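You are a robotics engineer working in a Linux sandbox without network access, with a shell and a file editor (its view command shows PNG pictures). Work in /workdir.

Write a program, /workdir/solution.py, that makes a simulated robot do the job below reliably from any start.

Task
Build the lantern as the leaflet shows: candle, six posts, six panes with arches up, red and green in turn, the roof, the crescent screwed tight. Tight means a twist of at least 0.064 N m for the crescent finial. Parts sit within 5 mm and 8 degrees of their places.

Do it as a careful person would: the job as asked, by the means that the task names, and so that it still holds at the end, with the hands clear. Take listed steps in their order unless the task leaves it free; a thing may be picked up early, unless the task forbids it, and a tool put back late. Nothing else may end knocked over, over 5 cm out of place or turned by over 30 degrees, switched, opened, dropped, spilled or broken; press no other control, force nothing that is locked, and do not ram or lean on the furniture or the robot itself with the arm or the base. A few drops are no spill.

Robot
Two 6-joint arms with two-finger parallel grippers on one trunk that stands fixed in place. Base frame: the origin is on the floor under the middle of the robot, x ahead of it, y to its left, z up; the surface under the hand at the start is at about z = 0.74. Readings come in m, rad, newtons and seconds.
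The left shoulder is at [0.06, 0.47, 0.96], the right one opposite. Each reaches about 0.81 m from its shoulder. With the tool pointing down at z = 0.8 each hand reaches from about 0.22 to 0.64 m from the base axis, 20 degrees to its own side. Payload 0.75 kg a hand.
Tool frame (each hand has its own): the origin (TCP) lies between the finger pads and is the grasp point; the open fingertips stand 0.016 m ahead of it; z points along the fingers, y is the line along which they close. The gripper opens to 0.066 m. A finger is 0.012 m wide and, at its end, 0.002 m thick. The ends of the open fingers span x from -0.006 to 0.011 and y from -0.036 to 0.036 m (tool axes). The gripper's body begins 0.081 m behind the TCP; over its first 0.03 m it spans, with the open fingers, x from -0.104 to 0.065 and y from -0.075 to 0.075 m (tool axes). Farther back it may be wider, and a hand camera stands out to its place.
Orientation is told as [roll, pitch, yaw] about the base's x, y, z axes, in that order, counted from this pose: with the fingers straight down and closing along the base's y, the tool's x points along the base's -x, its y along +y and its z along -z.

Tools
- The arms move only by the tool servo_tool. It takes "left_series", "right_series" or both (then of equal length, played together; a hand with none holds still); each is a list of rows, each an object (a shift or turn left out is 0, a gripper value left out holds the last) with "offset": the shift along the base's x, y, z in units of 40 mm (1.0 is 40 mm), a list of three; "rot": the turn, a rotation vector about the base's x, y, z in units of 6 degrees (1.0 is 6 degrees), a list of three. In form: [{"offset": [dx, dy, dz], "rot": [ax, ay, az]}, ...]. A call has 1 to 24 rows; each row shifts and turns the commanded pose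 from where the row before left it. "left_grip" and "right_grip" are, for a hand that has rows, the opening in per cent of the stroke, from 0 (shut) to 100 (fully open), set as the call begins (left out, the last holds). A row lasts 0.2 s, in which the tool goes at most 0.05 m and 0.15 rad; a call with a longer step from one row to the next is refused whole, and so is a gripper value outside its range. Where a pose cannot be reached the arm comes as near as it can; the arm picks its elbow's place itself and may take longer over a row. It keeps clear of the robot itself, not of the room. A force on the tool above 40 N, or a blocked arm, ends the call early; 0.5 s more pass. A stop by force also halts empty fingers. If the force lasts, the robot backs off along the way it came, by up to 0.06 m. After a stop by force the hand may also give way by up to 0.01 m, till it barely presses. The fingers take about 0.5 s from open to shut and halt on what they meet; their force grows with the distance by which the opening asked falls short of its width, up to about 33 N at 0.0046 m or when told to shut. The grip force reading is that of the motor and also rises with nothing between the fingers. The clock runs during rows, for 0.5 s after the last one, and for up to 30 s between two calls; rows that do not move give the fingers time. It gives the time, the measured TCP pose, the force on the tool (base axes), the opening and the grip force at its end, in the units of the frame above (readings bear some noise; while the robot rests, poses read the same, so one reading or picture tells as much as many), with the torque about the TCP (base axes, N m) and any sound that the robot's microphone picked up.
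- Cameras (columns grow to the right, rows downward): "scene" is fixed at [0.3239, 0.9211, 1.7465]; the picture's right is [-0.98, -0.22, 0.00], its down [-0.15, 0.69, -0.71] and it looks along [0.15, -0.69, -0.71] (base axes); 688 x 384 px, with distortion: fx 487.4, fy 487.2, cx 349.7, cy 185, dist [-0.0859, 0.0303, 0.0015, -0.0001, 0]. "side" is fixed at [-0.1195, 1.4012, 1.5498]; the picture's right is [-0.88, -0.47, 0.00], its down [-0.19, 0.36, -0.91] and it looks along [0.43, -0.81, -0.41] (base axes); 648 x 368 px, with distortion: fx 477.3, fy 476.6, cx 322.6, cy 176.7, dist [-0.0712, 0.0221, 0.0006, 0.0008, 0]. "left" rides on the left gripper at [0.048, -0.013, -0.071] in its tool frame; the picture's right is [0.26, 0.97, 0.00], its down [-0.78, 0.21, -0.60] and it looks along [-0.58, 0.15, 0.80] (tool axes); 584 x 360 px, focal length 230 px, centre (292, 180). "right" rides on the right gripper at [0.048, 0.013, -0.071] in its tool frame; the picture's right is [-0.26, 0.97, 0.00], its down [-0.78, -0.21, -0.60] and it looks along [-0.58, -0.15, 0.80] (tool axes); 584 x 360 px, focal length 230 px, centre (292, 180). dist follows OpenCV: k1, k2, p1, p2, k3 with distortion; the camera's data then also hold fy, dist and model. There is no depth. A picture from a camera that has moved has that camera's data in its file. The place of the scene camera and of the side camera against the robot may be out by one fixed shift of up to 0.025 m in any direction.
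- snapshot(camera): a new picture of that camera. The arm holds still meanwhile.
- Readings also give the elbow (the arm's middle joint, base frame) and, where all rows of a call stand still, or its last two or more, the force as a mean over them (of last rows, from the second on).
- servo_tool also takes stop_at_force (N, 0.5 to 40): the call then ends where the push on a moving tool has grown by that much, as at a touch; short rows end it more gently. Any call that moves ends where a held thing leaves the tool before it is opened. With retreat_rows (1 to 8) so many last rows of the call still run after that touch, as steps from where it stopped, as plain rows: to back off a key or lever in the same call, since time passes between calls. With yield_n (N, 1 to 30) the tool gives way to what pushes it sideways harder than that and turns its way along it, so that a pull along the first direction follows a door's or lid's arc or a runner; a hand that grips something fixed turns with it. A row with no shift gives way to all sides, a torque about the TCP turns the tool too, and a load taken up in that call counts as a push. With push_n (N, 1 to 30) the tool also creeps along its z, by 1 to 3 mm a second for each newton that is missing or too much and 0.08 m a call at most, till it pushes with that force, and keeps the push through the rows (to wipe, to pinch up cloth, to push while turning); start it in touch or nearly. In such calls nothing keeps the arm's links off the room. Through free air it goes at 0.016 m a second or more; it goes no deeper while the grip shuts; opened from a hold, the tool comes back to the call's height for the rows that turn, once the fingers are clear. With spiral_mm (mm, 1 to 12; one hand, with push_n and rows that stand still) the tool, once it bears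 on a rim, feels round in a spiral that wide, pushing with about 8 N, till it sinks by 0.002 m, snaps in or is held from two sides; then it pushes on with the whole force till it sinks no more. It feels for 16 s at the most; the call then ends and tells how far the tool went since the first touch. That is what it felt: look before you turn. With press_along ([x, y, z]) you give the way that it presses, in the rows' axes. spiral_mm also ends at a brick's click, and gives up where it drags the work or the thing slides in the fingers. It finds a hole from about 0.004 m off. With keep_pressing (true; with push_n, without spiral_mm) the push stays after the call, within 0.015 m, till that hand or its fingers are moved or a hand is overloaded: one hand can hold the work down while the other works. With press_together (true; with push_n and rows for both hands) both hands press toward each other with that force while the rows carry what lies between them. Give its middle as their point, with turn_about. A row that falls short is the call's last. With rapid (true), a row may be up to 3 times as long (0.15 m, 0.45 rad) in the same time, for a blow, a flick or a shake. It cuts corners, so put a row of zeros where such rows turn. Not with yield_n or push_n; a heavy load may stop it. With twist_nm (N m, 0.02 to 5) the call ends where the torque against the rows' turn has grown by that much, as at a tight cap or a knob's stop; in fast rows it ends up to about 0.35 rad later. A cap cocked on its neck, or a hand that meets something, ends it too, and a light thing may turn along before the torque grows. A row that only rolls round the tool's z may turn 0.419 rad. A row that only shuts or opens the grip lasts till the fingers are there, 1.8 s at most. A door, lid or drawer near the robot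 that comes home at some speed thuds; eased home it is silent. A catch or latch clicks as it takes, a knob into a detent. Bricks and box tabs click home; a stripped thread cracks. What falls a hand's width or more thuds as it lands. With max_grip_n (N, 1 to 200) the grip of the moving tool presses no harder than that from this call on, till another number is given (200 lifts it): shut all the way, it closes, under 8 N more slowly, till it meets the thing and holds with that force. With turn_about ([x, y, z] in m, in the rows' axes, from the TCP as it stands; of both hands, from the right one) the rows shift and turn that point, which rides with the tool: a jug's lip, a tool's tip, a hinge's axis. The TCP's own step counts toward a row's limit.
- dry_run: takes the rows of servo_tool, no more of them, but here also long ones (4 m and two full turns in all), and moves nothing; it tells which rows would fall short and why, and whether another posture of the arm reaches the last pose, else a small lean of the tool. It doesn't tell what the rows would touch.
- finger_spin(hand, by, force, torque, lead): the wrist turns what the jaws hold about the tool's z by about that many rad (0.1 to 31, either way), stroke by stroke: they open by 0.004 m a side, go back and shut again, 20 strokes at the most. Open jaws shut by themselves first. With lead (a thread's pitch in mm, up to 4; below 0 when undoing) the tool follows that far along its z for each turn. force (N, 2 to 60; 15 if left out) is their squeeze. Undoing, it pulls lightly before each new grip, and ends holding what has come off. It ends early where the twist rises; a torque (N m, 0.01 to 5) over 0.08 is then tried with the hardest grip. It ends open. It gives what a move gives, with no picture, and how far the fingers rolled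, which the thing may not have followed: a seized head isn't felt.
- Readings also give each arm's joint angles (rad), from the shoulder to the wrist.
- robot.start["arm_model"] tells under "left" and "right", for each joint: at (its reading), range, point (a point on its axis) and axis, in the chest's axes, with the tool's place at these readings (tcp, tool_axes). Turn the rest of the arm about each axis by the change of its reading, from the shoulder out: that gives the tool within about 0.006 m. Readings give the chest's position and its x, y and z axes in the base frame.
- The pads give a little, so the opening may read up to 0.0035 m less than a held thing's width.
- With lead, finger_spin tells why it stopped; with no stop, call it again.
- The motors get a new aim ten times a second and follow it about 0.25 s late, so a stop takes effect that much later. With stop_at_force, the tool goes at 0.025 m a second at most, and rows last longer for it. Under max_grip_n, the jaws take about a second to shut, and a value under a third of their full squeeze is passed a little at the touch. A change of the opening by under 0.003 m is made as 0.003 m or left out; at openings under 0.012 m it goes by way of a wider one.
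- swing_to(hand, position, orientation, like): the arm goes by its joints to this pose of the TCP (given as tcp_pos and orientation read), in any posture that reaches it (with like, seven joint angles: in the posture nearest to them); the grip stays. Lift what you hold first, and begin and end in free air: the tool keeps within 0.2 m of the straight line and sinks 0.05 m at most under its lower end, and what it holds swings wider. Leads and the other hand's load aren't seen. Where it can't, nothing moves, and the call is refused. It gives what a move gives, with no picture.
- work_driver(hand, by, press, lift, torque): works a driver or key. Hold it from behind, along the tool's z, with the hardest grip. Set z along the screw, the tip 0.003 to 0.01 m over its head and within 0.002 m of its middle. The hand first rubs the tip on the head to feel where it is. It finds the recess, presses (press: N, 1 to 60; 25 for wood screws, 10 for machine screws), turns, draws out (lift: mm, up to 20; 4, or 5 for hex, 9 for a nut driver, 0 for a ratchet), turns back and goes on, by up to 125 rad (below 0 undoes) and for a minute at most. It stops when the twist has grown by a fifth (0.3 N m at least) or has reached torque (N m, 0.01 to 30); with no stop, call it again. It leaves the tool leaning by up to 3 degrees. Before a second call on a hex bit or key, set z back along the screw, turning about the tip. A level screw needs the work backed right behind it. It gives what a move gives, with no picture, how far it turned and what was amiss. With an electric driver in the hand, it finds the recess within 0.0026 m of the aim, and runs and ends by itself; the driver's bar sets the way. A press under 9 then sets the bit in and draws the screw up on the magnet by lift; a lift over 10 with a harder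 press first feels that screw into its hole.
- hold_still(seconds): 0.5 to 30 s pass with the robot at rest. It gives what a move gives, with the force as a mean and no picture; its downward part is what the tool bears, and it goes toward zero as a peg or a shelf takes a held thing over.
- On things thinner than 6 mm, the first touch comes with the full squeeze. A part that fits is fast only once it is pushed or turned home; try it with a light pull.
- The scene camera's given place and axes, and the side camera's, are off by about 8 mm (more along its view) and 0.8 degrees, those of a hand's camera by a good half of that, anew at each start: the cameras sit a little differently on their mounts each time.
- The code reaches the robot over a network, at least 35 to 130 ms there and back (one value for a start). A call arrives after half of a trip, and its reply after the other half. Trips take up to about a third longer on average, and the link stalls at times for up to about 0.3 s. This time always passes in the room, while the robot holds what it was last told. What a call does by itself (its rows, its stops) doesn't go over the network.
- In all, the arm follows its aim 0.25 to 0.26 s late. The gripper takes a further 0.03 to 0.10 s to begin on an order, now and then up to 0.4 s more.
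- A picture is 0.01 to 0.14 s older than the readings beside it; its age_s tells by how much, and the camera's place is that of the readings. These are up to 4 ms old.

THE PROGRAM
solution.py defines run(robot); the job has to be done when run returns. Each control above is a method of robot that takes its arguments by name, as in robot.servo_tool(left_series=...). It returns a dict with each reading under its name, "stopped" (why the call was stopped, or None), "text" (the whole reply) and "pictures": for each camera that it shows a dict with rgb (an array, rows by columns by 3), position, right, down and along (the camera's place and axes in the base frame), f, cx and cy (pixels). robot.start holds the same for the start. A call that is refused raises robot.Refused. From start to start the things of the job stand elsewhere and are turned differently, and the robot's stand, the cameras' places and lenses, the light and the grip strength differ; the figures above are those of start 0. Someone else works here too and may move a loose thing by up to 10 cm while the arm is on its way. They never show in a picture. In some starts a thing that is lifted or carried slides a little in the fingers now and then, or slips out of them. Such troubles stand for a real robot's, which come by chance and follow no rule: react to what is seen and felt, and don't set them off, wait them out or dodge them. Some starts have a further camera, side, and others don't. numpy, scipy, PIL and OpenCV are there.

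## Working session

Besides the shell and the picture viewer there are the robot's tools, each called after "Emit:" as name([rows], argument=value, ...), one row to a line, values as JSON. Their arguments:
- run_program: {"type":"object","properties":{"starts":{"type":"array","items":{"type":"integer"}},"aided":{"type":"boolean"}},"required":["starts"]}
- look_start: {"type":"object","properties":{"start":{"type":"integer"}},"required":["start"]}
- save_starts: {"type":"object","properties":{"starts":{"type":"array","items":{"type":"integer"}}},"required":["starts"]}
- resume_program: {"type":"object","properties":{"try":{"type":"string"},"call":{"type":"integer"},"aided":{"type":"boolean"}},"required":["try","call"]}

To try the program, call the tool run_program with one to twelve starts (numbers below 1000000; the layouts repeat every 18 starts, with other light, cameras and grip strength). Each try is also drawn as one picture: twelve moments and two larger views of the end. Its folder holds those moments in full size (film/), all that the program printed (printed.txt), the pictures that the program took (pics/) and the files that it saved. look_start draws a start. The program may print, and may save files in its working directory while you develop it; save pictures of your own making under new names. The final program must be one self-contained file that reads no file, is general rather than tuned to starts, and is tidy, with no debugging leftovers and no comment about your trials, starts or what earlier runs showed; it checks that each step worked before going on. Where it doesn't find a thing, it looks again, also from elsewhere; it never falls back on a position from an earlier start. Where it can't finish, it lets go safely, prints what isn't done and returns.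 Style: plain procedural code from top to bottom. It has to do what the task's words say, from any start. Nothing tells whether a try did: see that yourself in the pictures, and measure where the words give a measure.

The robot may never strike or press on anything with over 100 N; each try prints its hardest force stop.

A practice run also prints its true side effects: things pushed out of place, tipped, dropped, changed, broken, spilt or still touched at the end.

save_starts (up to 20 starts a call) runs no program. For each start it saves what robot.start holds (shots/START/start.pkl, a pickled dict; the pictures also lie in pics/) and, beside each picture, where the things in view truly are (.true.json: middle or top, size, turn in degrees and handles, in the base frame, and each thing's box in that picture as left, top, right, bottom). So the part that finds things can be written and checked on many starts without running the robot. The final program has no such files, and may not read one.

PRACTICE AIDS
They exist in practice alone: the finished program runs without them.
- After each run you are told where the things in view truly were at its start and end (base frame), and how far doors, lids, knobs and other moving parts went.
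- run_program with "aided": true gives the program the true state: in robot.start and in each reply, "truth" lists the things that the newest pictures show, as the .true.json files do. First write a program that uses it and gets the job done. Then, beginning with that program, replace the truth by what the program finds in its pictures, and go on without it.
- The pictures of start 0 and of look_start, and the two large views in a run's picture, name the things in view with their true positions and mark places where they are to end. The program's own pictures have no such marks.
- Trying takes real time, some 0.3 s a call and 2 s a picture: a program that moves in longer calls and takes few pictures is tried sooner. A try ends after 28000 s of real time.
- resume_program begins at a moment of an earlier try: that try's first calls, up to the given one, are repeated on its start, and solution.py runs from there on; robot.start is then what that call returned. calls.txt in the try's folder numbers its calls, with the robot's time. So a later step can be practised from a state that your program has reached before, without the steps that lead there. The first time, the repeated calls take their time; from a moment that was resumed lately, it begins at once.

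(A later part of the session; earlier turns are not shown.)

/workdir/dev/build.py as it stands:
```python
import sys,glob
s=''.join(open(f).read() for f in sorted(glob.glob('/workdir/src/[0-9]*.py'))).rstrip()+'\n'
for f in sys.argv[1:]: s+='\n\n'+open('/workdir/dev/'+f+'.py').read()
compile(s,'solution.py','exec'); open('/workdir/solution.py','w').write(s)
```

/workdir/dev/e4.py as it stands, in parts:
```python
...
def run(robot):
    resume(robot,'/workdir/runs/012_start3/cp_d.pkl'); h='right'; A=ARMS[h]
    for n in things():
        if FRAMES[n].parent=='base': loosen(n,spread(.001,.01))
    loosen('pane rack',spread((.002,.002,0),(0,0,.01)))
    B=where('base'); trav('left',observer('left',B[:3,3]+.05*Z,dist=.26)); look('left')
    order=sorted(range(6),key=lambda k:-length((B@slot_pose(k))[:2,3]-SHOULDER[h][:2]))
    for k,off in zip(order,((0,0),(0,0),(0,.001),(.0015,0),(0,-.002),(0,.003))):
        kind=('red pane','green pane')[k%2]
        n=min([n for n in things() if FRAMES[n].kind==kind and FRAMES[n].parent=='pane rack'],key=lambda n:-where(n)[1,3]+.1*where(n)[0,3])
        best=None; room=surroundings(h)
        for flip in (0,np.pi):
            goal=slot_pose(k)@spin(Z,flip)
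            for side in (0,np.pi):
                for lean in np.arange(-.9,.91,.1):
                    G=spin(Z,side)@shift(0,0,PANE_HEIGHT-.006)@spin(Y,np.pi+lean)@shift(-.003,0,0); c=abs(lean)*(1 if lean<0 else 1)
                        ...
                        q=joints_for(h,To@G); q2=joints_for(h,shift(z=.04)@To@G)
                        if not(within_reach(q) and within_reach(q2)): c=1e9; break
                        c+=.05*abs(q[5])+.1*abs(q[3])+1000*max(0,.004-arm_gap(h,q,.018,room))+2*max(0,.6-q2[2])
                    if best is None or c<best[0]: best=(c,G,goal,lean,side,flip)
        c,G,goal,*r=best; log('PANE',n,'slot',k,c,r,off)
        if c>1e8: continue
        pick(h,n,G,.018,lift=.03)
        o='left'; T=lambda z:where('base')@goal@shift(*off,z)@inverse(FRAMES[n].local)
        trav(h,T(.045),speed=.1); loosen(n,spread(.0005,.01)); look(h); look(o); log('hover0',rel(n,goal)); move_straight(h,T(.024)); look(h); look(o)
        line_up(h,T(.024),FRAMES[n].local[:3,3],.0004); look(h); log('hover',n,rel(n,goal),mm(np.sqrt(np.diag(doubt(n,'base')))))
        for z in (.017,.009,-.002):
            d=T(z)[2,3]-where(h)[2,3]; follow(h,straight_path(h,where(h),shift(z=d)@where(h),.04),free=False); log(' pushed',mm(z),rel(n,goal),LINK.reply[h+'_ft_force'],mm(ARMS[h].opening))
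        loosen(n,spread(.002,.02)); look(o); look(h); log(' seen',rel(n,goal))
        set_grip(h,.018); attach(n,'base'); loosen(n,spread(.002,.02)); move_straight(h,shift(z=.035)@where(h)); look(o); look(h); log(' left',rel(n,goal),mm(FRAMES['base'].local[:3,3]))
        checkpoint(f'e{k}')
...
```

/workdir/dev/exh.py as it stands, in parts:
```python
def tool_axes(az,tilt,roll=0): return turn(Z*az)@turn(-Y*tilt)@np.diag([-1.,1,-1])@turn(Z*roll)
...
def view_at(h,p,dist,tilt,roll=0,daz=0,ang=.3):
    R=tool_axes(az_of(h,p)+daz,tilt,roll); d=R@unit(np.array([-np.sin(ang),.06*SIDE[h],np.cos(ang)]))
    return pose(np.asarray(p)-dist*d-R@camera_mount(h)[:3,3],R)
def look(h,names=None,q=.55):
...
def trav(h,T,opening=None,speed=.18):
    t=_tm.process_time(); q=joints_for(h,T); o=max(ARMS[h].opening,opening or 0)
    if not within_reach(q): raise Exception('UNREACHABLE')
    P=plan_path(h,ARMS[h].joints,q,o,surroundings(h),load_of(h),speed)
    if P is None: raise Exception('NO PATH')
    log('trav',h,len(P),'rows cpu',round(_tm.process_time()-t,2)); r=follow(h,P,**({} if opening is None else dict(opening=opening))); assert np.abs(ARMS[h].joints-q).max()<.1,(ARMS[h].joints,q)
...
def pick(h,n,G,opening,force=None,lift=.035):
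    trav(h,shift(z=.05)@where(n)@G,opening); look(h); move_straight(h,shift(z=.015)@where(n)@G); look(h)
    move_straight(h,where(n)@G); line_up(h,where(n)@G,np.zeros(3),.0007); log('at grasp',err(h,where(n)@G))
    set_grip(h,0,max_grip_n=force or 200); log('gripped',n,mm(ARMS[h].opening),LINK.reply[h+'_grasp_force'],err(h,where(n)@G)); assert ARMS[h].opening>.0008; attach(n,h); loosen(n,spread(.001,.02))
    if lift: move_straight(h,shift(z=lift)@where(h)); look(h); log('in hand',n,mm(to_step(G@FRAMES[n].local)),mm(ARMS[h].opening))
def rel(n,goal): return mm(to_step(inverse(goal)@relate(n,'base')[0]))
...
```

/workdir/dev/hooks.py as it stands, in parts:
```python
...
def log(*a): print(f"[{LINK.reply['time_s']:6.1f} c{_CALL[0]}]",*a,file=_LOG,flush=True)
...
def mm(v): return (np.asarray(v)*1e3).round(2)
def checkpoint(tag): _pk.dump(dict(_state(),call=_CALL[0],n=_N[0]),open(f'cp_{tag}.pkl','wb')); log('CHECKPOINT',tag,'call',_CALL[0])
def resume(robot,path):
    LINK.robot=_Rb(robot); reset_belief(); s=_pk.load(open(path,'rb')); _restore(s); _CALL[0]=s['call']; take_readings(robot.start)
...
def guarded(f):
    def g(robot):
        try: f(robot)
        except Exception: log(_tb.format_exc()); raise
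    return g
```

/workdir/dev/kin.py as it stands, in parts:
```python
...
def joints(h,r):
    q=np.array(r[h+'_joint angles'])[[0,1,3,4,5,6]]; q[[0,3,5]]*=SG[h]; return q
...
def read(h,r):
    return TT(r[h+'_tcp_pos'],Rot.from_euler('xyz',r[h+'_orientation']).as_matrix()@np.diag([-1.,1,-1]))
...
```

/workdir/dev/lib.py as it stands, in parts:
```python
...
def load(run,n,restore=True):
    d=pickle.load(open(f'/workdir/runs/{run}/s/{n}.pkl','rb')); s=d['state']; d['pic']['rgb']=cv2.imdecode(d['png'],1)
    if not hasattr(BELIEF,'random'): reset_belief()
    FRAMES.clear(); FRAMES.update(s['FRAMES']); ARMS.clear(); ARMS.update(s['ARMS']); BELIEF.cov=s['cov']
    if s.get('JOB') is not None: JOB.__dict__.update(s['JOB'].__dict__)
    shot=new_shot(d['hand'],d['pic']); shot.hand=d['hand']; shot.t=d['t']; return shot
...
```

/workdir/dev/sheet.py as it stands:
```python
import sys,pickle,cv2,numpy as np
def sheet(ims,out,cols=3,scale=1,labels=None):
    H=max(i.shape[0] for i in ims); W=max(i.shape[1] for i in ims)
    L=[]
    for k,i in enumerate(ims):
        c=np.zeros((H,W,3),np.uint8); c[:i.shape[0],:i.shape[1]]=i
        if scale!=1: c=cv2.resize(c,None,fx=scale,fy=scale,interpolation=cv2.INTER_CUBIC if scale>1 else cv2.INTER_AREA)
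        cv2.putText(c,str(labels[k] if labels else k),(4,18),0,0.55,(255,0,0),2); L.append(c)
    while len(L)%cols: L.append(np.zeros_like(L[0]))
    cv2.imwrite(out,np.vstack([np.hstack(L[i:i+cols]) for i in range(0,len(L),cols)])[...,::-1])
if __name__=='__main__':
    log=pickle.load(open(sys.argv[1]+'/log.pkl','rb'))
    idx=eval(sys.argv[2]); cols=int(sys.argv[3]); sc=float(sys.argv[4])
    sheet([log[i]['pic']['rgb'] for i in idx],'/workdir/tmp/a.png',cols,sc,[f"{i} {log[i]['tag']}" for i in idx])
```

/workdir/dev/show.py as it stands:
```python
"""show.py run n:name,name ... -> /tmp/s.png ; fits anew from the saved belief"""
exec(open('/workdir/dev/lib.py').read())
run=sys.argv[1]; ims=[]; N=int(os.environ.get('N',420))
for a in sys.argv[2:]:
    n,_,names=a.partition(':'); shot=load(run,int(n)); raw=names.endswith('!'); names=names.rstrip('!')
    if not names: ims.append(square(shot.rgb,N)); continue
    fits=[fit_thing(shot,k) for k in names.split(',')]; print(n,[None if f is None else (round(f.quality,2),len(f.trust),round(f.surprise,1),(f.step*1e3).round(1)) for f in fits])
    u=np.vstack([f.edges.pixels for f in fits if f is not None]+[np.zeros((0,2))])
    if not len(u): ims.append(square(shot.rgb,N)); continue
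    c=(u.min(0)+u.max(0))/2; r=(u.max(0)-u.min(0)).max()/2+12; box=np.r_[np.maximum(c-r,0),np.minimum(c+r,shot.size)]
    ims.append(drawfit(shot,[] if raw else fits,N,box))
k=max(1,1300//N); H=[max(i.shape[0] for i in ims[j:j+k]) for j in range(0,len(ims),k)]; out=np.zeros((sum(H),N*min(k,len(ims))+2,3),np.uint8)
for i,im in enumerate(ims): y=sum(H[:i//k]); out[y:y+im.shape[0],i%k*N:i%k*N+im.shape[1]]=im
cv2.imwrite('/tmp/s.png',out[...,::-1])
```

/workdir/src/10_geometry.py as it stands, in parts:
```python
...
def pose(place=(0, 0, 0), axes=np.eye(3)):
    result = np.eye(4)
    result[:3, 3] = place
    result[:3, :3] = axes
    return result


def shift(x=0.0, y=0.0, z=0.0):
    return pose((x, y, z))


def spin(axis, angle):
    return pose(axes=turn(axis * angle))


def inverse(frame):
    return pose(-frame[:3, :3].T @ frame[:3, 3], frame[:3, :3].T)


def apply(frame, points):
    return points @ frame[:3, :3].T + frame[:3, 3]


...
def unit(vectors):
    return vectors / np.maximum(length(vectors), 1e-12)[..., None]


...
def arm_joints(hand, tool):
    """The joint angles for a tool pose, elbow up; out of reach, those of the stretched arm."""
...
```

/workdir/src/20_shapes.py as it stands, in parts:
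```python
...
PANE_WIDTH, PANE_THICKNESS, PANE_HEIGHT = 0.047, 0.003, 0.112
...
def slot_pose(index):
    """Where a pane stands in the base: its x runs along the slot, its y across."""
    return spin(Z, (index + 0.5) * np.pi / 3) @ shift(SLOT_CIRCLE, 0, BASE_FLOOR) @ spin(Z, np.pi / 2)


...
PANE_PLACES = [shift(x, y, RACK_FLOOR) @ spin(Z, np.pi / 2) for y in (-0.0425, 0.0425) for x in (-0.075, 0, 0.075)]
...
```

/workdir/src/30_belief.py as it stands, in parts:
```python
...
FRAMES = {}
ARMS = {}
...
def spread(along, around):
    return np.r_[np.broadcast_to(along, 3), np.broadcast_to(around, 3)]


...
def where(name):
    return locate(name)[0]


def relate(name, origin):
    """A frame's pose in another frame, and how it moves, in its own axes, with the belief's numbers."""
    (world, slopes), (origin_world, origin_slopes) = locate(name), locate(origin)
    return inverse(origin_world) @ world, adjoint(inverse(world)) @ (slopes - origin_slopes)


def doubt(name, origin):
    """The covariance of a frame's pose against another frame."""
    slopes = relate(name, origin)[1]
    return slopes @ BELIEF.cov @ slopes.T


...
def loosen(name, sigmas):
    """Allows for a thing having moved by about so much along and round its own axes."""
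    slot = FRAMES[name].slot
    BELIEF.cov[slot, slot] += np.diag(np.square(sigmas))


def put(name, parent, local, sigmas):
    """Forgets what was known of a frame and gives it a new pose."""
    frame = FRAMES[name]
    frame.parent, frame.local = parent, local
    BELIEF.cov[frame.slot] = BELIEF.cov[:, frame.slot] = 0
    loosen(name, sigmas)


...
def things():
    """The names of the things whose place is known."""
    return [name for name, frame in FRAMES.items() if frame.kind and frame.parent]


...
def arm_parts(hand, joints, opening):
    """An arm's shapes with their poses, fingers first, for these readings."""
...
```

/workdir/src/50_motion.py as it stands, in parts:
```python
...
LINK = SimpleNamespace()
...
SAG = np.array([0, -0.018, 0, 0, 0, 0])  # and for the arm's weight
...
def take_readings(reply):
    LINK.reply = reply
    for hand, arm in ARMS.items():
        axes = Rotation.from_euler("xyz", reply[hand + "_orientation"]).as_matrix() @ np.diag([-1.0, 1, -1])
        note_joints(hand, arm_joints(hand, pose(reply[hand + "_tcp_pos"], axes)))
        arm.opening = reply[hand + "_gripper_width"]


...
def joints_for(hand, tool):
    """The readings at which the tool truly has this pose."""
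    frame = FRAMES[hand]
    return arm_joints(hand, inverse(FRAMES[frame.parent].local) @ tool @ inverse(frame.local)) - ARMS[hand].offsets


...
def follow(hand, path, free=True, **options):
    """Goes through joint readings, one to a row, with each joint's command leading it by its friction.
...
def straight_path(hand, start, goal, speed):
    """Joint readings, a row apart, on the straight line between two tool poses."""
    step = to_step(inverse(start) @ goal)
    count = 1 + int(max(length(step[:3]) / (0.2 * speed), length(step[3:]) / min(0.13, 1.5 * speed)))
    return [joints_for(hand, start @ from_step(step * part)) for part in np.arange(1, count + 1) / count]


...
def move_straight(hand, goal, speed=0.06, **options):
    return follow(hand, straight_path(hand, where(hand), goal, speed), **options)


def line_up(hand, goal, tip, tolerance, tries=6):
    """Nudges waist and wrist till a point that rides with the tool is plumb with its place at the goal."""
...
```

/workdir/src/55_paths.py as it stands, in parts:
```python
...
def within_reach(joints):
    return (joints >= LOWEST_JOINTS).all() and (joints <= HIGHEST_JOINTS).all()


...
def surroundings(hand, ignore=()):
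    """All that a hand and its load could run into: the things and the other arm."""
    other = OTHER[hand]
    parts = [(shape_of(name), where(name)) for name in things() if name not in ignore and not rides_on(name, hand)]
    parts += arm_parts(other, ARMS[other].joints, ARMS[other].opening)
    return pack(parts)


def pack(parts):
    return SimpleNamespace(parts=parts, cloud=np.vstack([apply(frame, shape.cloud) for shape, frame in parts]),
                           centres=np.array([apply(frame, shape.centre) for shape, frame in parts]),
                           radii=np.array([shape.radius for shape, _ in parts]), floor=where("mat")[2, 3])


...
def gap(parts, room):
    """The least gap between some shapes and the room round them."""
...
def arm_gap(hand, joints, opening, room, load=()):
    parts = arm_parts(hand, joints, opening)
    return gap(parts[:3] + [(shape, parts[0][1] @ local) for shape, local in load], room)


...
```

View /tmp/s.png

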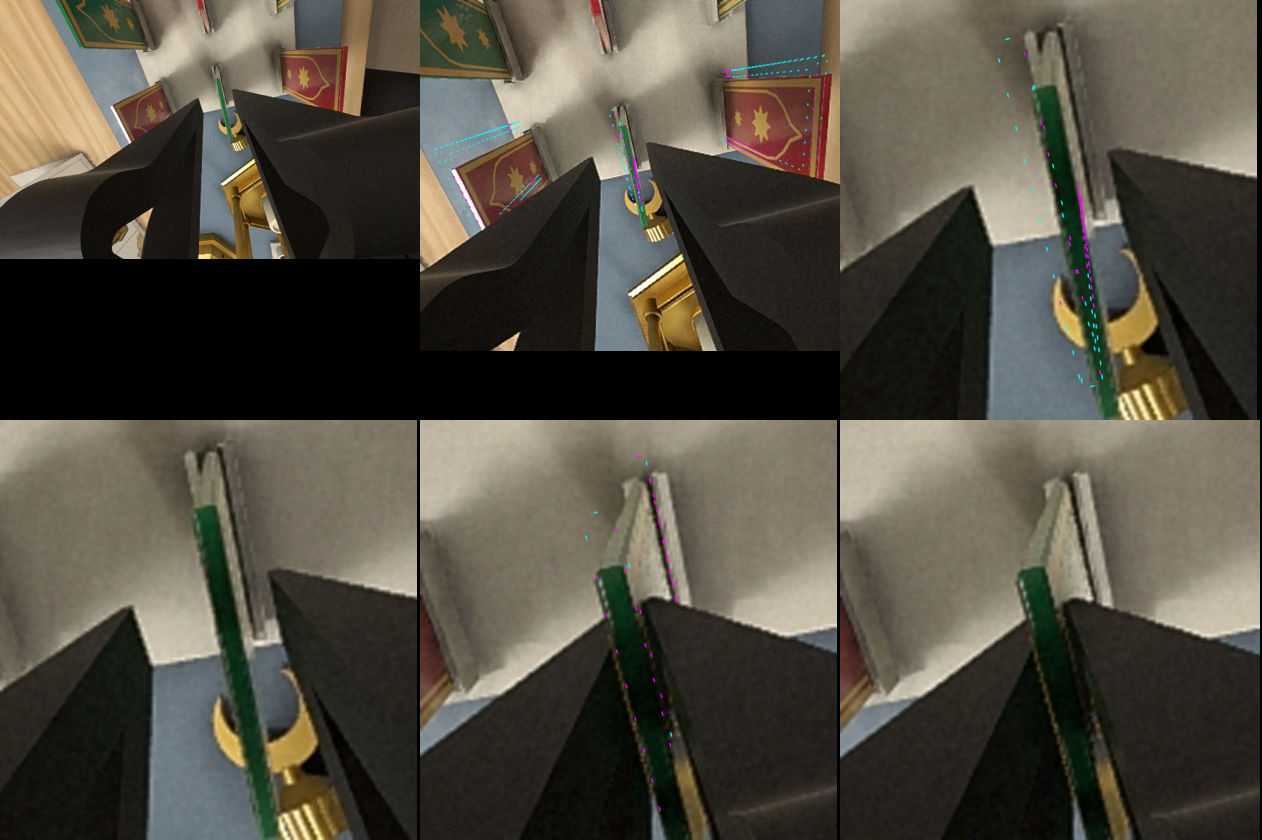

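```bash
cd /workdir; cat > dev/t18.py <<'E'
exec(open('/workdir/dev/lib.py').read())
for run,ns in (('010_start3',(1,3,5,6,7,9,11,13,15,20,30,50,87)),('013_start3',(1,2,3,4))):
  for n in ns:
    shot=load(run,n); print(run,n,shot.hand,'rack',(where('pane rack')[:3,3]*1e3).round(1),'base',(where('base')[:3,3]*1e3).round(1),[tuple((apply(where(f'pane {i}'),Z*.056)[:2]*1e3).round(1).tolist()) for i in (3,4,5)],(np.sqrt(np.diag(doubt('pane rack','mat')))[:2]*1e3).round(1))
E
python3 dev/t18.py; python3 dev/show.py 013_start3 "2:pane rack" "1:pane rack,pane 3,pane 5" "1:pane rack!"
```

```text
010_start3 1 left rack [ 413.5 -246.5  752. ] base [483.  -8. 752.] [(339.3, -202.7), (414.2, -204.0), (489.2, -205.3)] [2. 2.]
010_start3 3 left rack [ 413.5 -246.5  752.1] base [482.9  -8.1 752.3] [(339.2, -202.7), (414.2, -204.0), (489.2, -205.3)] [2. 2.]
010_start3 5 left rack [ 413.5 -246.5  751.6] base [482.7  -7.9 751.8] [(339.2, -202.7), (414.2, -204.0), (489.2, -205.3)] [2. 2.]
010_start3 6 left rack [ 413.5 -246.5  751.5] base [482.6  -7.8 751.7] [(339.2, -202.7), (414.2, -204.0), (489.2, -205.3)] [2. 2.]
010_start3 7 right rack [ 413.5 -246.5  751.1] base [482.6  -7.8 751.3] [(339.2, -202.7), (414.2, -204.0), (489.1, -205.3)] [2. 2.]
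010_start3 9 right rack [ 413.5 -246.5  752.4] base [482.6  -7.7 752.5] [(339.1, -202.7), (414.1, -204.0), (489.1, -205.3)] [2. 2.]
010_start3 11 right rack [ 413.5 -246.5  753.5] base [482.9  -7.5 753.3] [(339.2, -202.6), (414.2, -204.0), (489.2, -205.3)] [2. 2.]
010_start3 13 left rack [ 413.5 -246.5  753.1] base [482.8  -7.6 753. ] [(339.2, -202.7), (414.2, -204.0), (489.1, -205.3)] [2. 2.]
010_start3 15 left rack [ 419.  -259.2  752.2] base [482.7  -6.9 752.4] [(344.7, -215.3), (419.1, -216.5), (496.2, -216.6)] [0.9 0.8]
010_start3 20 right rack [ 419.4 -259.1  752.4] base [483.1  -7.1 752.5] [(344.7, -216.1), (419.6, -216.3), (496.0, -215.0)] [0.8 0.6]
010_start3 30 left rack [ 419.2 -257.8  752.3] base [372.1   8.2 752.1] [(345.1, -211.7), (419.4, -215.2), (496.1, -214.8)] [0.7 0.5]
010_start3 50 left rack [ 419.  -257.2  752.2] base [372.    8.1 752.1] [(341.4, -211.1), (418.6, -213.7), (495.8, -214.0)] [0.7 0.5]
010_start3 87 left rack [ 418.8 -256.9  752.4] base [371.9   7.7 752.3] [(341.2, -211.0), (418.1, -213.1), (495.3, -213.5)] [0.7 0.5]
013_start3 1 left rack [ 418.6 -256.9  752.4] base [372.2   8.  752.3] [(341.2, -211.0), (418.1, -213.0), (495.2, -213.5)] [2.1 2.1]
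013_start3 2 right rack [ 417.3 -256.1  752.5] base [372.2   8.  752.4] [(340.6, -210.1), (417.1, -212.2), (494.3, -212.8)] [0.8 0.8]
013_start3 3 right rack [ 416.3 -254.6  752.8] base [372.1   8.1 752.6] [(339.6, -208.9), (415.7, -210.2), (493.1, -211.1)] [0.7 0.7]
013_start3 4 right rack [ 416.3 -254.6  752.8] base [372.1   8.1 752.6] [(339.6, -208.9), (414.0, -211.2), (493.1, -211.1)] [0.7 0.7]
2 [(np.float64(0.53), 56, np.float64(2.6), array([-2.4,  1. ,  0.4,  0.9,  6.9,  2.3]))]
1 [(np.float64(0.65), 147, np.float64(1.9), array([-1.9, -2.3, -0.6,  3.1, -1.7, -0.1])), (np.float64(0.73), 79, np.float64(0.2), array([-0.3,  0.1,  0. , -0.2,  0.1, -1. ])), (np.float64(0.75), 97, np.float64(0.9), array([ 1. , -0.5, -0.8, -1. , -2. , -0.8]))]
1 [(np.float64(0.65), 147, np.float64(1.9), array([-1.9, -2.3, -0.6,  3.1, -1.7, -0. ]))]
```

View /tmp/s.png

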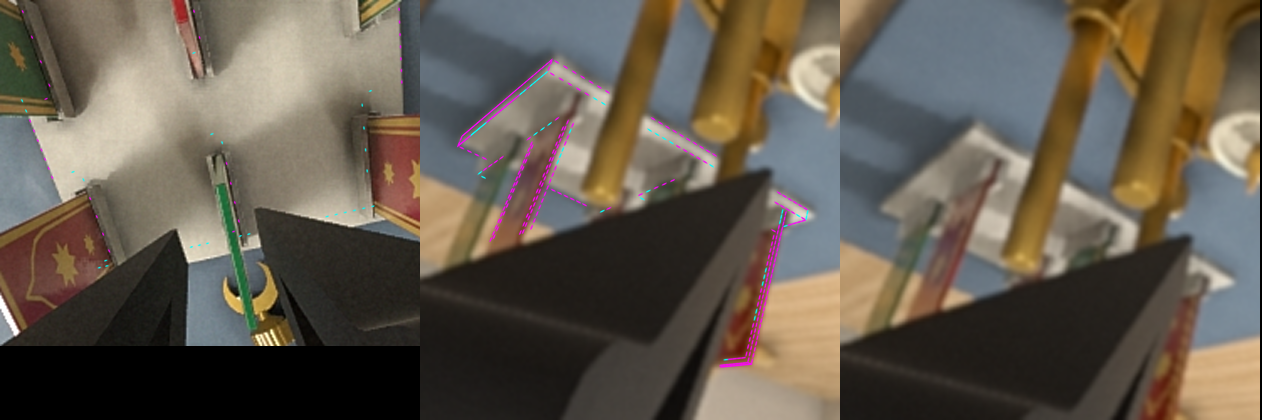

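```bash
cd /workdir; python3 - <<'E'
s=open('dev/e4.py').read()
s=s.replace("    loosen('pane rack',spread((.002,.002,0),(0,0,.01)))\n","""    put('pane rack','mat',inverse(where('mat'))@shift(.4115,-.2465,where('mat')[2,3])@spin(Z,np.radians(-1)),spread((.001,.001,0),(0,0,.01)))
    for i,p in enumerate(PANE_PLACES): put(f'pane {i}','pane rack',p,spread((.0005,.0005,.0002),(.025,.005,.02)))
""")
s=s.replace("look('left')","look('left',['base'])").replace("look(h)","look(h,['base',n])").replace("look(o)","look(o,['base',n])")
s=s.replace("trav(h,T(.045),speed=.1);","trav(h,pose(-.017*unit((where('base')@goal)[:3,3]-where('base')[:3,3])*(1,1,0))@T(.03),speed=.1);")
s=s.replace("(0,0),(0,0),(0,.001)","(0,0),(0,0),(0,.001)")
open('dev/e4.py','w').write(s)
s=open('dev/exh.py').read()
s=s.replace("opening); look(h); move_straight(h,shift(z=.015)@where(n)@G); look(h)","opening); L=[k for k in (FRAMES[n].parent,n) if k!='mat']; look(h,L); move_straight(h,shift(z=.025)@where(n)@G); look(h,L)").replace("@where(h)); look(h); log('in hand'","@where(h)); look(h,[n]); log('in hand'")
open('dev/exh.py','w').write(s)
E
python3 dev/build.py hooks exh e4 && echo ok
```

```text
ok
```

Emit:
resume_program(try="012_start3", call=231)

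```text
start 3: the program crashed; ended at 307 s after 45 calls; force stops 0; side effects: lantern pane3 is still touched; picture: runs/014_start3/film.png
truly, at the start (base frame, m): lantern base middle [0.483, -0.008, 0.768], turned -91.0 degrees; battery candle middle [0.309, 0.048, 0.785], turned 37.0 degrees; brass post middle [0.312, 0.284, 0.817], turned -91.0 degrees; red pane middle [0.339, -0.203, 0.816], turned -91.0 degrees; brass post middle [0.311, 0.224, 0.817], turned -91.0 degrees; green pane middle [0.414, -0.204, 0.816], turned -91.0 degrees; brass post middle [0.31, 0.164, 0.817], turned -91.0 degrees; red pane middle [0.489, -0.205, 0.816], turned -91.0 degrees; brass post middle [0.372, 0.284, 0.817], turned -91.0 degrees; green pane middle [0.338, -0.288, 0.816], turned -91.0 degrees; brass post middle [0.371, 0.224, 0.817], turned -91.0 degrees; red pane middle [0.413, -0.289, 0.816], turned -91.0 degrees; brass post middle [0.37, 0.164, 0.817], turned -91.0 degrees; green pane middle [0.488, -0.29, 0.816], turned -91.0 degrees; lantern roof middle [0.544, 0.173, 0.796], turned -180.0 degrees; crescent finial middle [0.412, -0.135, 0.761], turned 14.0 degrees
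truly, at the end (base frame, m): lantern base middle [0.37, 0.008, 0.768], turned -88.0 degrees; battery candle middle [0.369, 0.009, 0.799], turned 40.0 degrees; brass post middle [0.368, 0.076, 0.821], turned -124.0 degrees; red pane middle [0.337, -0.203, 0.816], turned -91.0 degrees; brass post middle [0.31, 0.04, 0.821], turned -124.0 degrees; green pane middle [0.485, -0.048, 0.753], turned 7.0 degrees; brass post middle [0.313, -0.028, 0.821], turned -125.0 degrees; red pane middle [0.488, -0.205, 0.816], turned -91.0 degrees; brass post middle [0.428, 0.045, 0.821], turned -121.0 degrees; green pane middle [0.334, -0.289, 0.847], turned -90.0 degrees; brass post middle [0.43, -0.023, 0.821], turned -124.0 degrees; red pane middle [0.411, -0.289, 0.816], turned -91.0 degrees; brass post middle [0.373, -0.059, 0.821], turned -125.0 degrees; green pane middle [0.487, -0.29, 0.816], turned -91.0 degrees; lantern roof middle [0.542, 0.173, 0.796], turned -180.0 degrees; crescent finial middle [0.41, -0.134, 0.761], turned 14.0 degrees
Traceback (most recent call last):
  File "solution.py", line 989, in g
    try: f(robot)
         ~^^^^^^^
  File "solution.py", line 1079, in run
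    trav(h,pose(-.017*unit((where('base')@goal)[:3,3]-where('base')[:3,3])*(1,1,0))@T(.03),speed=.1); loosen(n,spread(.0005,.01)); look(h,['base',n]); look(o,['base',n]); log('hover0',rel(n,goal)); move_straight(h,T(.024)); look(h,['base',n]); look(o,['base',n])
    ~~~~^^^^^^^^^^^^^^^^^^^^^^^^^^^^^^^^^^^^^^^^^^^^^^^^^^^^^^^^^^^^^^^^^^^^^^^^^^^^^^^^^^^^^^^^^^^^
  File "solution.py", line 1020, in trav
    if P is None: raise Exception('NO PATH')
                  ^^^^^^^^^^^^^^^^^^^^^^^^^^
Exception: NO PATH
```

```bash
cd /workdir; cut -c1-170 runs/014_start3/log.txt | grep -v trav | cut -c9-
```

```text
c233] shot 1 left base:0.67/395/1.2
c233] PANE pane 3 slot 2 1000000000.0 [np.float64(-0.9), 0, 0] (0, 0)
c233] PANE pane 4 slot 1 0.38662139004499874 [np.float64(0.19999999999999962), 0, 3.141592653589793] (0, 0)
c235] shot 2 right pane rack:0.87/41/2.1 pane 4:0.85/85/3.1
c237] shot 3 right pane rack:0.80/54/1.4 pane 4:0.61/77/1.3
c240] at grasp [-0.65 -0.07  0.38  2.74 -5.79  1.63]
c241] gripped pane 4 1.7 32.9 [-0.34  0.04  0.28  2.71 -5.84  3.64]
c243] shot 4 right pane 4:0.83/40/1.8
c243] in hand pane 4 [-1.19  1.73  0.02 15.14 10.09  9.38] 1.7
c246] shot 5 right base:0.71/307/2.8 pane 4:0.55/40/1.3
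c247] shot 6 left base:0.66/376/1.8 pane 4:0.73/64/1.2
c247] hover0 [  4.55 -13.35  26.66  26.47 -24.83 -17.38]
c249] shot 7 right base:0.73/283/1.6 pane 4:0.84/40/1.4
c250] shot 8 left base:0.67/388/0.9 pane 4:X0.45/78/1.6
c257] shot 9 right base:0.72/295/0.6 pane 4:0.81/40/2.8
c257] hover pane 4 [ 0.29 -0.3  22.95  9.32 -9.15  4.66] [0.49 0.19 0.58 2.45 4.92 4.41]
c258]  pushed 17.0 [-4.36  3.83 23.09 22.73  7.12  2.98] [5.0, 7.4, 4.3] 1.7
c259]  pushed 9.0 [-8.58 10.33 18.32 40.81 26.48 -3.03] [10.9, 12.9, 12.9] 2.0
c260]  pushed -2.0 [-16.82  19.03  17.98  68.28  60.01  -9.88] [9.2, 8.2, 20.0] 2.3
c261] shot 10 left base:0.66/389/1.3 pane 4:0.61/42/3.5
c262] shot 11 right base:0.75/263/1.1 pane 4:0.76/32/1.3
c262]  seen [-11.09  16.25  15.92  37.21  40.42   4.4 ]
c265] shot 12 left base:0.67/389/0.7 pane 4:X0.24/26/0.8
c266] shot 13 right base:0.75/338/2.2 pane 4:X0.43/84/1.5
c266]  left [-6.29 11.42 -1.7  17.39 18.04  5.88] [-78.05   8.08   0.22]
c266] CHECKPOINT e1 call 266
c266] PANE pane 0 slot 3 3.886401106339409 [np.float64(0.8999999999999996), 3.141592653589793, 3.141592653589793] (0, 0.001)
c268] shot 14 right pane rack:0.82/110/1.3 pane 0:0.72/61/1.5
c270] shot 15 right pane rack:0.82/109/1.3 pane 0:0.62/77/0.9
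c273] at grasp [  0.15  -0.17  -4.56 -17.23  -8.04  -5.59]
c274] gripped pane 0 1.7 32.5 [  0.06  -0.16  -4.66 -17.45  -4.97  -6.71]
c276] shot 16 right pane 0:0.71/37/1.1
c276] in hand pane 0 [  1.58   0.7    4.11   2.81 -29.77  -4.46] 1.7
c276] Traceback (most recent call last):
solution.py", line 989, in g
 f(robot)
 ~^^^^^^^
solution.py", line 1079, in run
^^^^^^^^^^^^^^^^^^^^^^^^^^^^^^^^^^^^^^^^^^^^^^^^^^^^^^^^^^^^^^^^^^^^^^^^^^^^^^^^^^^^^^^^^^^^
 is None: raise Exception('NO PATH')
          ^^^^^^^^^^^^^^^^^^^^^^^^^^
n: NO PATH
```

```bash
cd /workdir; N=430 python3 dev/show.py 014_start3 "9:pane 4" "9:pane 4!" "8:pane 4" "8:pane 4!" "10:pane 4!" "11:pane 4!" 9 8 
```

```text
9 [(np.float64(0.81), 40, np.float64(2.8), array([ 0.2,  0.5, -0.2,  4.2, -1. , -2.1]))]
9 [(np.float64(0.81), 40, np.float64(2.8), array([ 0.2,  0.5, -0.4,  4.8, -1. , -1.2]))]
8 [(np.float64(0.46), 77, np.float64(2.8), array([-1. ,  0.5,  0.2, -0.8,  1.8,  2.9]))]
8 [(np.float64(0.47), 77, np.float64(2.8), array([-1. ,  0.5,  0.2, -0.8,  1.8,  2.8]))]
10 [(np.float64(0.67), 44, np.float64(4.0), array([  5.4,  -4.2,  -0.9, -28.1, -38.9,  10.4]))]
11 [(np.float64(0.77), 39, np.float64(1.6), array([  0.8,   1.2,  -1.3,  17.2, -10.2, -14.3]))]
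```

View /tmp/s.png

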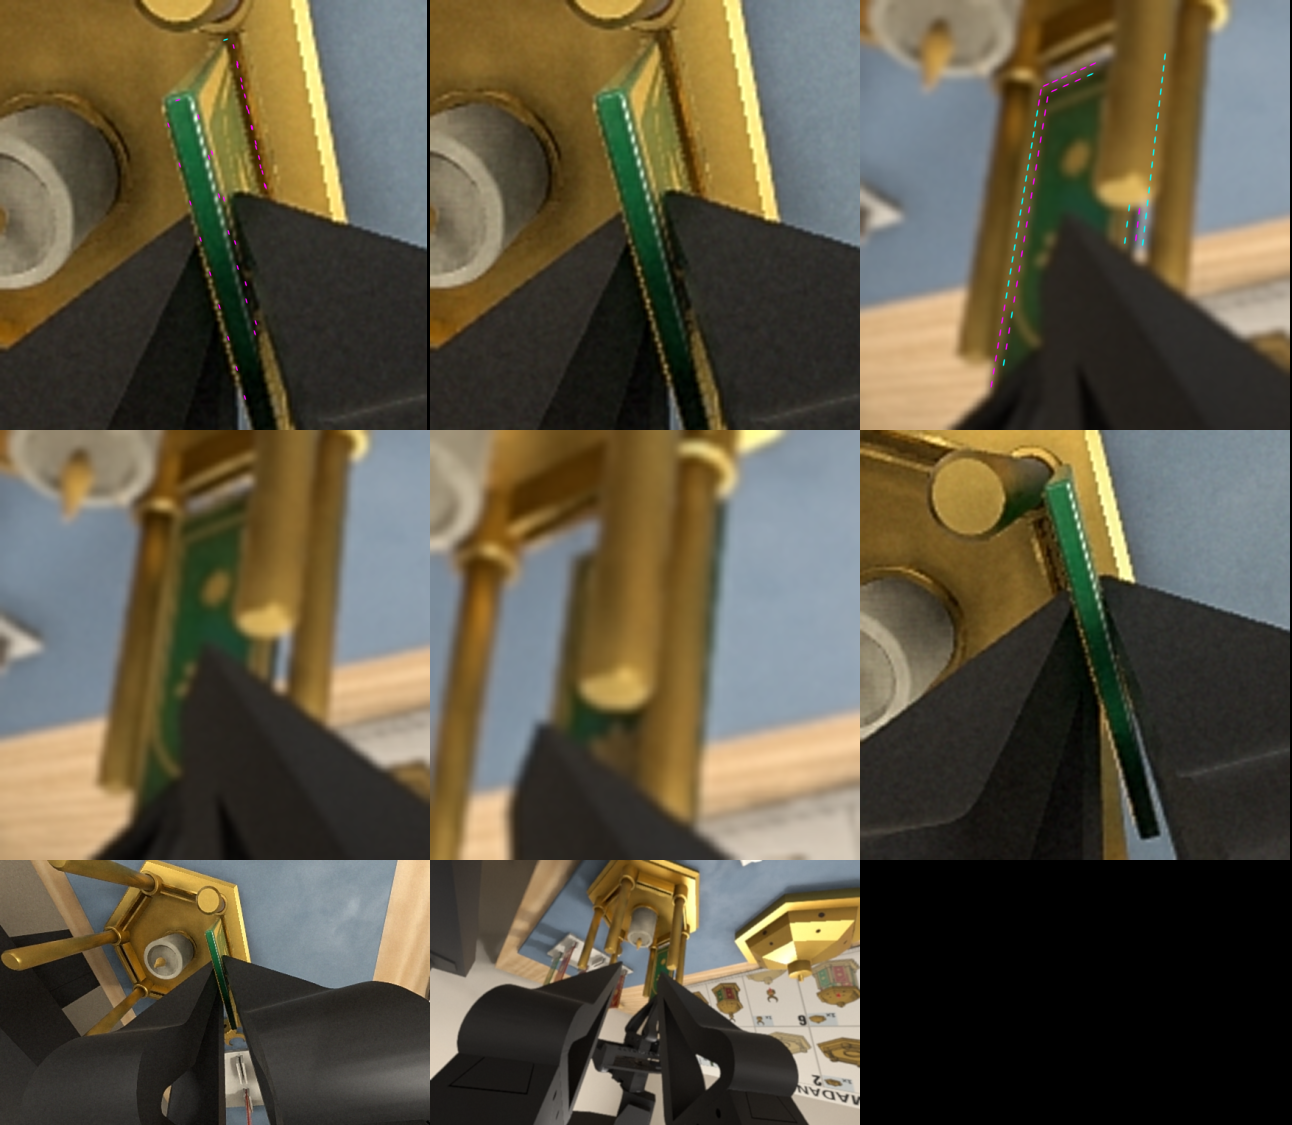

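```bash
cd /workdir; cat > dev/t19.py <<'E'
exec(open('/workdir/dev/lib.py').read())
for n in (3,4,5,7,9,11,13):
    shot=load('014_start3',n); A=ARMS['right']; print(n,'q',A.joints.round(3),'aim-q',((A.aim-A.joints)*1e3).round(0),'sag',(A.sag*1e3).round(0),'tcp',(where('right')[:3,3]*1e3).round(1))
    print('    gap',arm_gap('right',A.joints,A.opening,surroundings('right')),[round(gap([p],pack(arm_parts('left',ARMS['left'].joints,.02))),3) for p in arm_parts('right',A.joints,.002)])
E
python3 dev/t19.py; ls runs/014_start3/film
```

```text
3 q [ 0.727  0.469  1.502 -0.179  1.317 -0.778] aim-q [ 11. -41.  25. -25. -29.  14.] sag [ 10. -23.  20. -19. -24.   9.] tcp [ 408.5 -199.1  889.8]
    gap 0.006527960300445557 [0.03, 0.03, 0.03, 0.03]
4 q [ 0.724  0.463  1.501 -0.185  1.32  -0.786] aim-q [  7. -43.  12. -19. -22.  10.] sag [  7. -22.  17. -20. -25.  10.] tcp [ 410.  -201.1  893. ]
    gap 0.03 [0.03, 0.03, 0.03, 0.03]
5 q [0.892 0.862 0.769 0.093 1.399 2.418] aim-q [ -2.  -6.  16.  20. -21. -23.] sag [ -2. -23.  12.  10. -19. -14.] tcp [413.2   5.9 897.9]
    gap 0.020842071622610092 [0.03, 0.03, 0.03, 0.03]
7 q [0.861 0.942 0.634 0.128 1.455 2.374] aim-q [ -6.  -1.  -7.  19.  -3. -17.] sag [ -3. -20.   5.  13. -12. -14.] tcp [430.1   7.5 892.9]
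    gap 0.018926549702882767 [0.03, 0.03, 0.03, 0.03]
9 q [0.864 0.959 0.597 0.129 1.485 2.374] aim-q [ -7. -18.  30.  19. -29. -16.] sag [ -4. -20.   5.  13. -25. -14.] tcp [428.7   8.5 894.2]
    gap 0.017847130075097084 [0.03, 0.03, 0.03, 0.03]
11 q [0.859 0.942 0.658 0.133 1.35  2.363] aim-q [ -1.  11.  41.  14. -29. -21.] sag [ -4. -20.   5.  13. -25. -14.] tcp [441.2  18.6 888.7]
    gap 0.008167133666574955 [0.03, 0.03, 0.03, 0.03]
13 q [0.86  0.979 0.52  0.126 1.465 2.378] aim-q [ -2. -18.  32.  16. -25. -11.] sag [ -4. -28.  21.  16. -27. -14.] tcp [441.7  19.1 907.7]
    gap 0.014721725136041641 [0.03, 0.03, 0.03, 0.03]
00_252s.png
01_252s.png
02_266s.png
03_266s.png
04_266s.png
05_282s.png
06_282s.png
07_297s.png
08_297s.png
09_297s.png
10_307s.png
11_307s.png
```

```bash
cd /workdir; cat >> dev/exh.py <<'E'
def sync(h,T):
    r=LINK.robot.swing_to(hand=h,position=T[:3,3].tolist(),orientation=Rotation.from_matrix(T[:3,:3]@np.diag([-1.,1,-1])).as_euler('xyz').tolist(),like=list(LINK.reply[h+'_joint angles']))
    take_readings(r); A=ARMS[h]; A.aim=arm_joints(h,T); A.sag=SAG.copy(); log('sync',h,mm(A.aim-A.joints))
def observer(h,p,dist=.2):
    for t in (.7,.6,.5,.4,.3):
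        T=view_at(h,p,dist,t,ang=.55); q=joints_for(h,T)
        if within_reach(q): return T
def pane_plan(h,n,k):
    best=None; room=surroundings(h)
    for flip in (0,np.pi):
        goal=slot_pose(k)@spin(Z,flip)
        for side in (0,np.pi):
            for lean in np.arange(-.9,.91,.1):
                G=spin(Z,side)@shift(0,0,PANE_HEIGHT-.006)@spin(Y,np.pi+lean)@shift(-.003,0,0); c=abs(lean)
                for To in (where(n),where('base')@goal):
                    q=joints_for(h,To@G); q2=joints_for(h,shift(z=.04)@To@G)
                    if not(within_reach(q) and within_reach(q2)): c=1e9; break
                    c+=.05*abs(q[5])+.1*abs(q[3])+1000*max(0,.004-arm_gap(h,q,.018,room))+2*max(0,.6-q2[2])
                if best is None or c<best[0]: best=(c,G,goal,lean,side,flip)
    log('PANE',n,'slot',k,np.array([best[0],*best[3:]])); return best[:3]
E
cat > dev/e4.py <<'E'
def run(robot):
    resume(robot,'/workdir/runs/012_start3/cp_d.pkl'); h='right'; o='left'; A=ARMS[h]
    sync(h,pose((.3,-.3,1.04),tool_axes(.6,.1)))
    for n in things():
        if FRAMES[n].parent=='base': loosen(n,spread(.001,.01))
    put('pane rack','mat',inverse(where('mat'))@shift(.4115,-.2465,where('mat')[2,3])@spin(Z,np.radians(-1)),spread((.001,.001,0),(0,0,.01)))
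    for i,p in enumerate(PANE_PLACES): put(f'pane {i}','pane rack',p,spread((.0005,.0005,.0002),(.025,.005,.02)))
    B=where('base'); trav('left',observer('left',B[:3,3]+.05*Z,dist=.22)); look('left',['base'])
    k=1; n='pane 4'; c,G,goal=pane_plan(h,n,k); pick(h,n,G,.018,lift=.03); L=['base',n]
    T=lambda z,off=(0,0):where('base')@goal@shift(*off,z)@inverse(FRAMES[n].local)
    trav(h,pose(-.017*unit((where('base')@goal)[:3,3]-where('base')[:3,3])*(1,1,0))@T(.03),speed=.1); loosen(n,spread(.0005,.01)); look(h,L); look(o,L); checkpoint('h')
    for off in ((0,0),(0,.001),(0,-.001),(0,.002),(0,-.002),(.0015,0),(-.0015,0),(0,.003),(0,-.003)):
        move_straight(h,T(.025,off)); look(h,L); look(o,L)
        line_up(h,T(.025,off),FRAMES[n].local[:3,3],.0004,3); log('HOVER',mm(off),rel(n,goal),'sag',mm(A.sag))
        W=where(h); z0=(inverse(goal)@relate(n,'base')[0])[2,3]; last=W
        for z in (.016,.010,.004):
            nxt=shift(z=z-z0)@W; follow(h,straight_path(h,last,nxt,.04),free=False); last=nxt; log('  to',mm(z),rel(n,goal),LINK.reply[h+'_ft_force'])
        look(o,L); look(h,L); follow(h,straight_path(h,last,shift(z=.005)@W,.04),free=False); loosen(n,spread(.0005,.01))
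run=guarded(run)
E
python3 dev/build.py hooks exh e4 && echo ok
```

```text
ok
```

Emit:
resume_program(try="012_start3", call=231)

```text
start 3: the program ran to its end; ended at 369 s after 125 calls; force stops 0; side effects: lantern pane1 is still touched; picture: runs/015_start3/film.png
truly, at the start (base frame, m): lantern base middle [0.483, -0.008, 0.768], turned -91.0 degrees; battery candle middle [0.309, 0.048, 0.785], turned 37.0 degrees; brass post middle [0.312, 0.284, 0.817], turned -91.0 degrees; red pane middle [0.339, -0.203, 0.816], turned -91.0 degrees; brass post middle [0.311, 0.224, 0.817], turned -91.0 degrees; green pane middle [0.414, -0.204, 0.816], turned -91.0 degrees; brass post middle [0.31, 0.164, 0.817], turned -91.0 degrees; red pane middle [0.489, -0.205, 0.816], turned -91.0 degrees; brass post middle [0.372, 0.284, 0.817], turned -91.0 degrees; green pane middle [0.338, -0.288, 0.816], turned -91.0 degrees; brass post middle [0.371, 0.224, 0.817], turned -91.0 degrees; red pane middle [0.413, -0.289, 0.816], turned -91.0 degrees; brass post middle [0.37, 0.164, 0.817], turned -91.0 degrees; green pane middle [0.488, -0.29, 0.816], turned -91.0 degrees; lantern roof middle [0.544, 0.173, 0.796], turned -180.0 degrees; crescent finial middle [0.412, -0.135, 0.761], turned 14.0 degrees
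truly, at the end (base frame, m): lantern base middle [0.371, 0.008, 0.768], turned -88.0 degrees; battery candle middle [0.37, 0.009, 0.799], turned 40.0 degrees; brass post middle [0.368, 0.076, 0.821], turned -124.0 degrees; red pane middle [0.337, -0.203, 0.816], turned -91.0 degrees; brass post middle [0.311, 0.04, 0.821], turned -124.0 degrees; green pane middle [0.425, -0.006, 0.852], turned 93.0 degrees; brass post middle [0.313, -0.028, 0.821], turned -125.0 degrees; red pane middle [0.489, -0.205, 0.816], turned -91.0 degrees; brass post middle [0.428, 0.044, 0.821], turned -124.0 degrees; green pane middle [0.336, -0.288, 0.816], turned -91.0 degrees; brass post middle [0.433, -0.024, 0.822], turned -99.0 degrees; red pane middle [0.413, -0.289, 0.816], turned -91.0 degrees; brass post middle [0.373, -0.06, 0.821], turned -125.0 degrees; green pane middle [0.488, -0.29, 0.816], turned -91.0 degrees; lantern roof middle [0.542, 0.173, 0.796], turned -180.0 degrees; crescent finial middle [0.41, -0.134, 0.761], turned 14.0 degrees
```

```bash
cd /workdir; cut -c1-170 runs/015_start3/log.txt | grep -v 'trav\|shot' | cut -c9-; grep shot runs/015_start3/log.txt | cut -d' ' -f4- | head -14
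```

```text
c232] sync right [  8.51   4.35 -16.19  -0.66   3.85   5.59]
c234] PANE pane 4 slot 1 [0.39 0.2  0.   3.14]
c243] at grasp [ 0.09  0.03 -1.6  -2.21  3.23 -2.11]
c244] gripped pane 4 2.0 33.5 [ 0.29  0.14 -1.4  -2.3   3.12  2.91]
c246] in hand pane 4 [-0.37  2.56  1.63 23.37  2.37 11.79] 1.7
c250] CHECKPOINT h call 250
c256] HOVER [0. 0.] [ 1.74 -1.26 24.27 -9.64 -2.93 -8.86] sag [ -0.72 -21.35 -15.77  -0.     0.84   0.84]
c257]   to 16.0 [-0.37  0.29 20.42 -4.79  3.07 -9.77] [2.9, 3.4, 3.9]
c258]   to 10.0 [-1.39  1.21 18.17  0.07  7.05 -7.72] [14.5, 15.2, 7.4]
c259]   to 4.0 [ -4.26   1.95  17.48   4.79  20.1  -11.75] [8.6, 10.9, 13.0]
c266] HOVER [0. 1.] [ 0.1   1.03 26.48 -2.51 -3.14 -8.08] sag [ -0.91 -23.12 -16.41   0.04  -1.42  -0.26]
c267]   to 16.0 [ -2.72   3.68  21.35   5.14   5.99 -11.68] [14.0, 14.7, 2.2]
c268]   to 10.0 [-3.14  5.37 17.79 12.9   8.12 -8.3 ] [14.7, 17.7, 4.7]
c269]   to 4.0 [-10.15   5.04  15.83  22.04  32.47 -10.81] [12.7, 17.1, 15.1]
c278] HOVER [ 0. -1.] [-0.47 -0.87 28.28  9.73 -7.75 10.24] sag [ -2.49 -24.04 -21.03   0.04   0.48   1.94]
c279]   to 16.0 [-2.84  3.63 23.79 21.07  5.5   6.73] [12.6, 14.2, 2.4]
c280]   to 10.0 [-4.5   4.52 17.34 27.68  8.73  5.26] [8.9, 10.4, 10.3]
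c281]   to 4.0 [-9.27  2.26 15.74 29.26 18.91 10.6 ] [-11.7, -11.2, 2.6]
c290] HOVER [0. 2.] [ -0.48   1.39  25.75  -6.76 -12.92   2.1 ] sag [ -3.2  -26.34 -13.7    0.25   0.53   1.92]
c291]   to 16.0 [-1.35  5.89 21.83  5.61 -5.6  -2.66] [2.1, 2.9, 3.3]
c292]   to 10.0 [-3.31  5.61 16.89  5.3   1.44 -4.89] [13.7, 16.1, 12.2]
c293]   to 4.0 [-7.78  5.69 15.71  9.86 12.59 -4.06] [13.5, 15.8, 14.9]
c302] HOVER [ 0. -2.] [ 0.81 -1.38 25.75 -2.87 -3.3  11.  ] sag [  2.24 -32.69  -4.22   2.08   2.97   2.93]
c303]   to 16.0 [ 0.08 -3.54 19.25 -2.13 -3.15 13.69] [5.1, 4.7, 3.5]
c304]   to 10.0 [-2.63 -1.83 18.54  3.39  7.03 13.42] [7.0, 10.8, 11.7]
c305]   to 4.0 [-6.86 -1.3  17.29  5.65 23.18  8.65] [11.8, 15.7, 15.5]
c314] HOVER [1.5 0. ] [ -0.33  -3.7   24.53 -17.78  -2.3   -0.02] sag [-10.63 -32.92  -0.13   2.08  -6.68  -1.93]
c315]   to 16.0 [  0.26  -3.55  17.54 -21.04   0.74  -7.53] [-8.3, -3.3, 2.0]
c316]   to 10.0 [ -2.67  -2.32  16.55 -15.62  12.97 -13.81] [4.0, 7.2, 10.3]
c317]   to 4.0 [ -6.83  -2.17  15.19 -10.17  26.1  -14.17] [9.0, 15.0, 15.0]
c326] HOVER [-1.5  0. ] [ -2.32  -0.27  21.4   -3.47  -0.79 -14.8 ] sag [-10.46 -32.92 -12.73  -2.28  -0.2   -5.09]
c327]   to 16.0 [ -1.43  -0.91  17.37  -5.46  -2.81 -16.45] [0.3, 6.3, 4.3]
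c328]   to 10.0 [ -2.25  -0.21  15.12  -1.79   1.32 -19.42] [6.7, 11.8, 12.2]
c329]   to 4.0 [ -3.21   2.09  14.7    4.76   9.47 -22.1 ] [6.1, 9.6, 15.8]
c338] HOVER [0. 3.] [ -1.51   1.18  25.06   2.99   7.66 -11.22] sag [-16.94 -33.87 -13.39  -2.28  -3.9  -10.51]
c339]   to 16.0 [ -3.28   3.73  22.86   9.51  14.87 -17.88] [-0.9, 6.1, 5.8]
c340]   to 10.0 [ -3.91   3.33  19.87   9.41  16.86 -17.98] [-2.7, 3.1, 7.1]
c341]   to 4.0 [ -4.33   3.72  14.88  11.29  17.89 -16.55] [1.9, 8.1, 12.8]
c350] HOVER [ 0. -3.] [ 2.37 -1.76 26.8   8.52  4.12  3.7 ] sag [ -9.99 -32.91 -11.05  -4.87   2.69 -11.73]
c351]   to 16.0 [ 3.93 -1.21 16.18 13.42  2.28  7.43] [9.0, 11.7, 9.1]
c352]   to 10.0 [ 2.22 -1.29 15.73 12.16  9.24  4.54] [4.8, 6.9, 9.4]
c353]   to 4.0 [-0.21 -0.86 15.44 14.74 18.33  3.73] [6.4, 9.6, 11.6]
shot 1 left base:0.70/397/1.7
shot 2 right pane rack:0.86/40/2.5 pane 4:0.75/83/4.6
shot 3 right pane rack:0.81/53/0.9 pane 4:X0.51/77/2.5
shot 4 right pane 4:0.84/40/2.8
shot 5 right base:0.72/301/2.7 pane 4:X0.46/40/1.1
shot 6 left base:0.71/380/1.2 pane 4:0.74/79/1.9
shot 7 right base:0.74/290/1.3 pane 4:0.64/40/1.4
shot 8 left base:0.71/385/0.5 pane 4:X0.52/56/2.3
shot 9 left base:0.71/383/0.6 pane 4:0.64/49/0.4
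shot 10 right base:0.74/282/0.7 pane 4:0.75/38/1.4
shot 11 right base:0.73/299/1.8 pane 4:0.80/40/1.6
shot 12 left base:0.71/382/0.4 pane 4:0.65/52/1.5
shot 13 left base:0.71/384/1.2 pane 4:X0.52/46/1.5
shot 14 right base:0.73/246/0.8 pane 4:0.59/37/1.7
```

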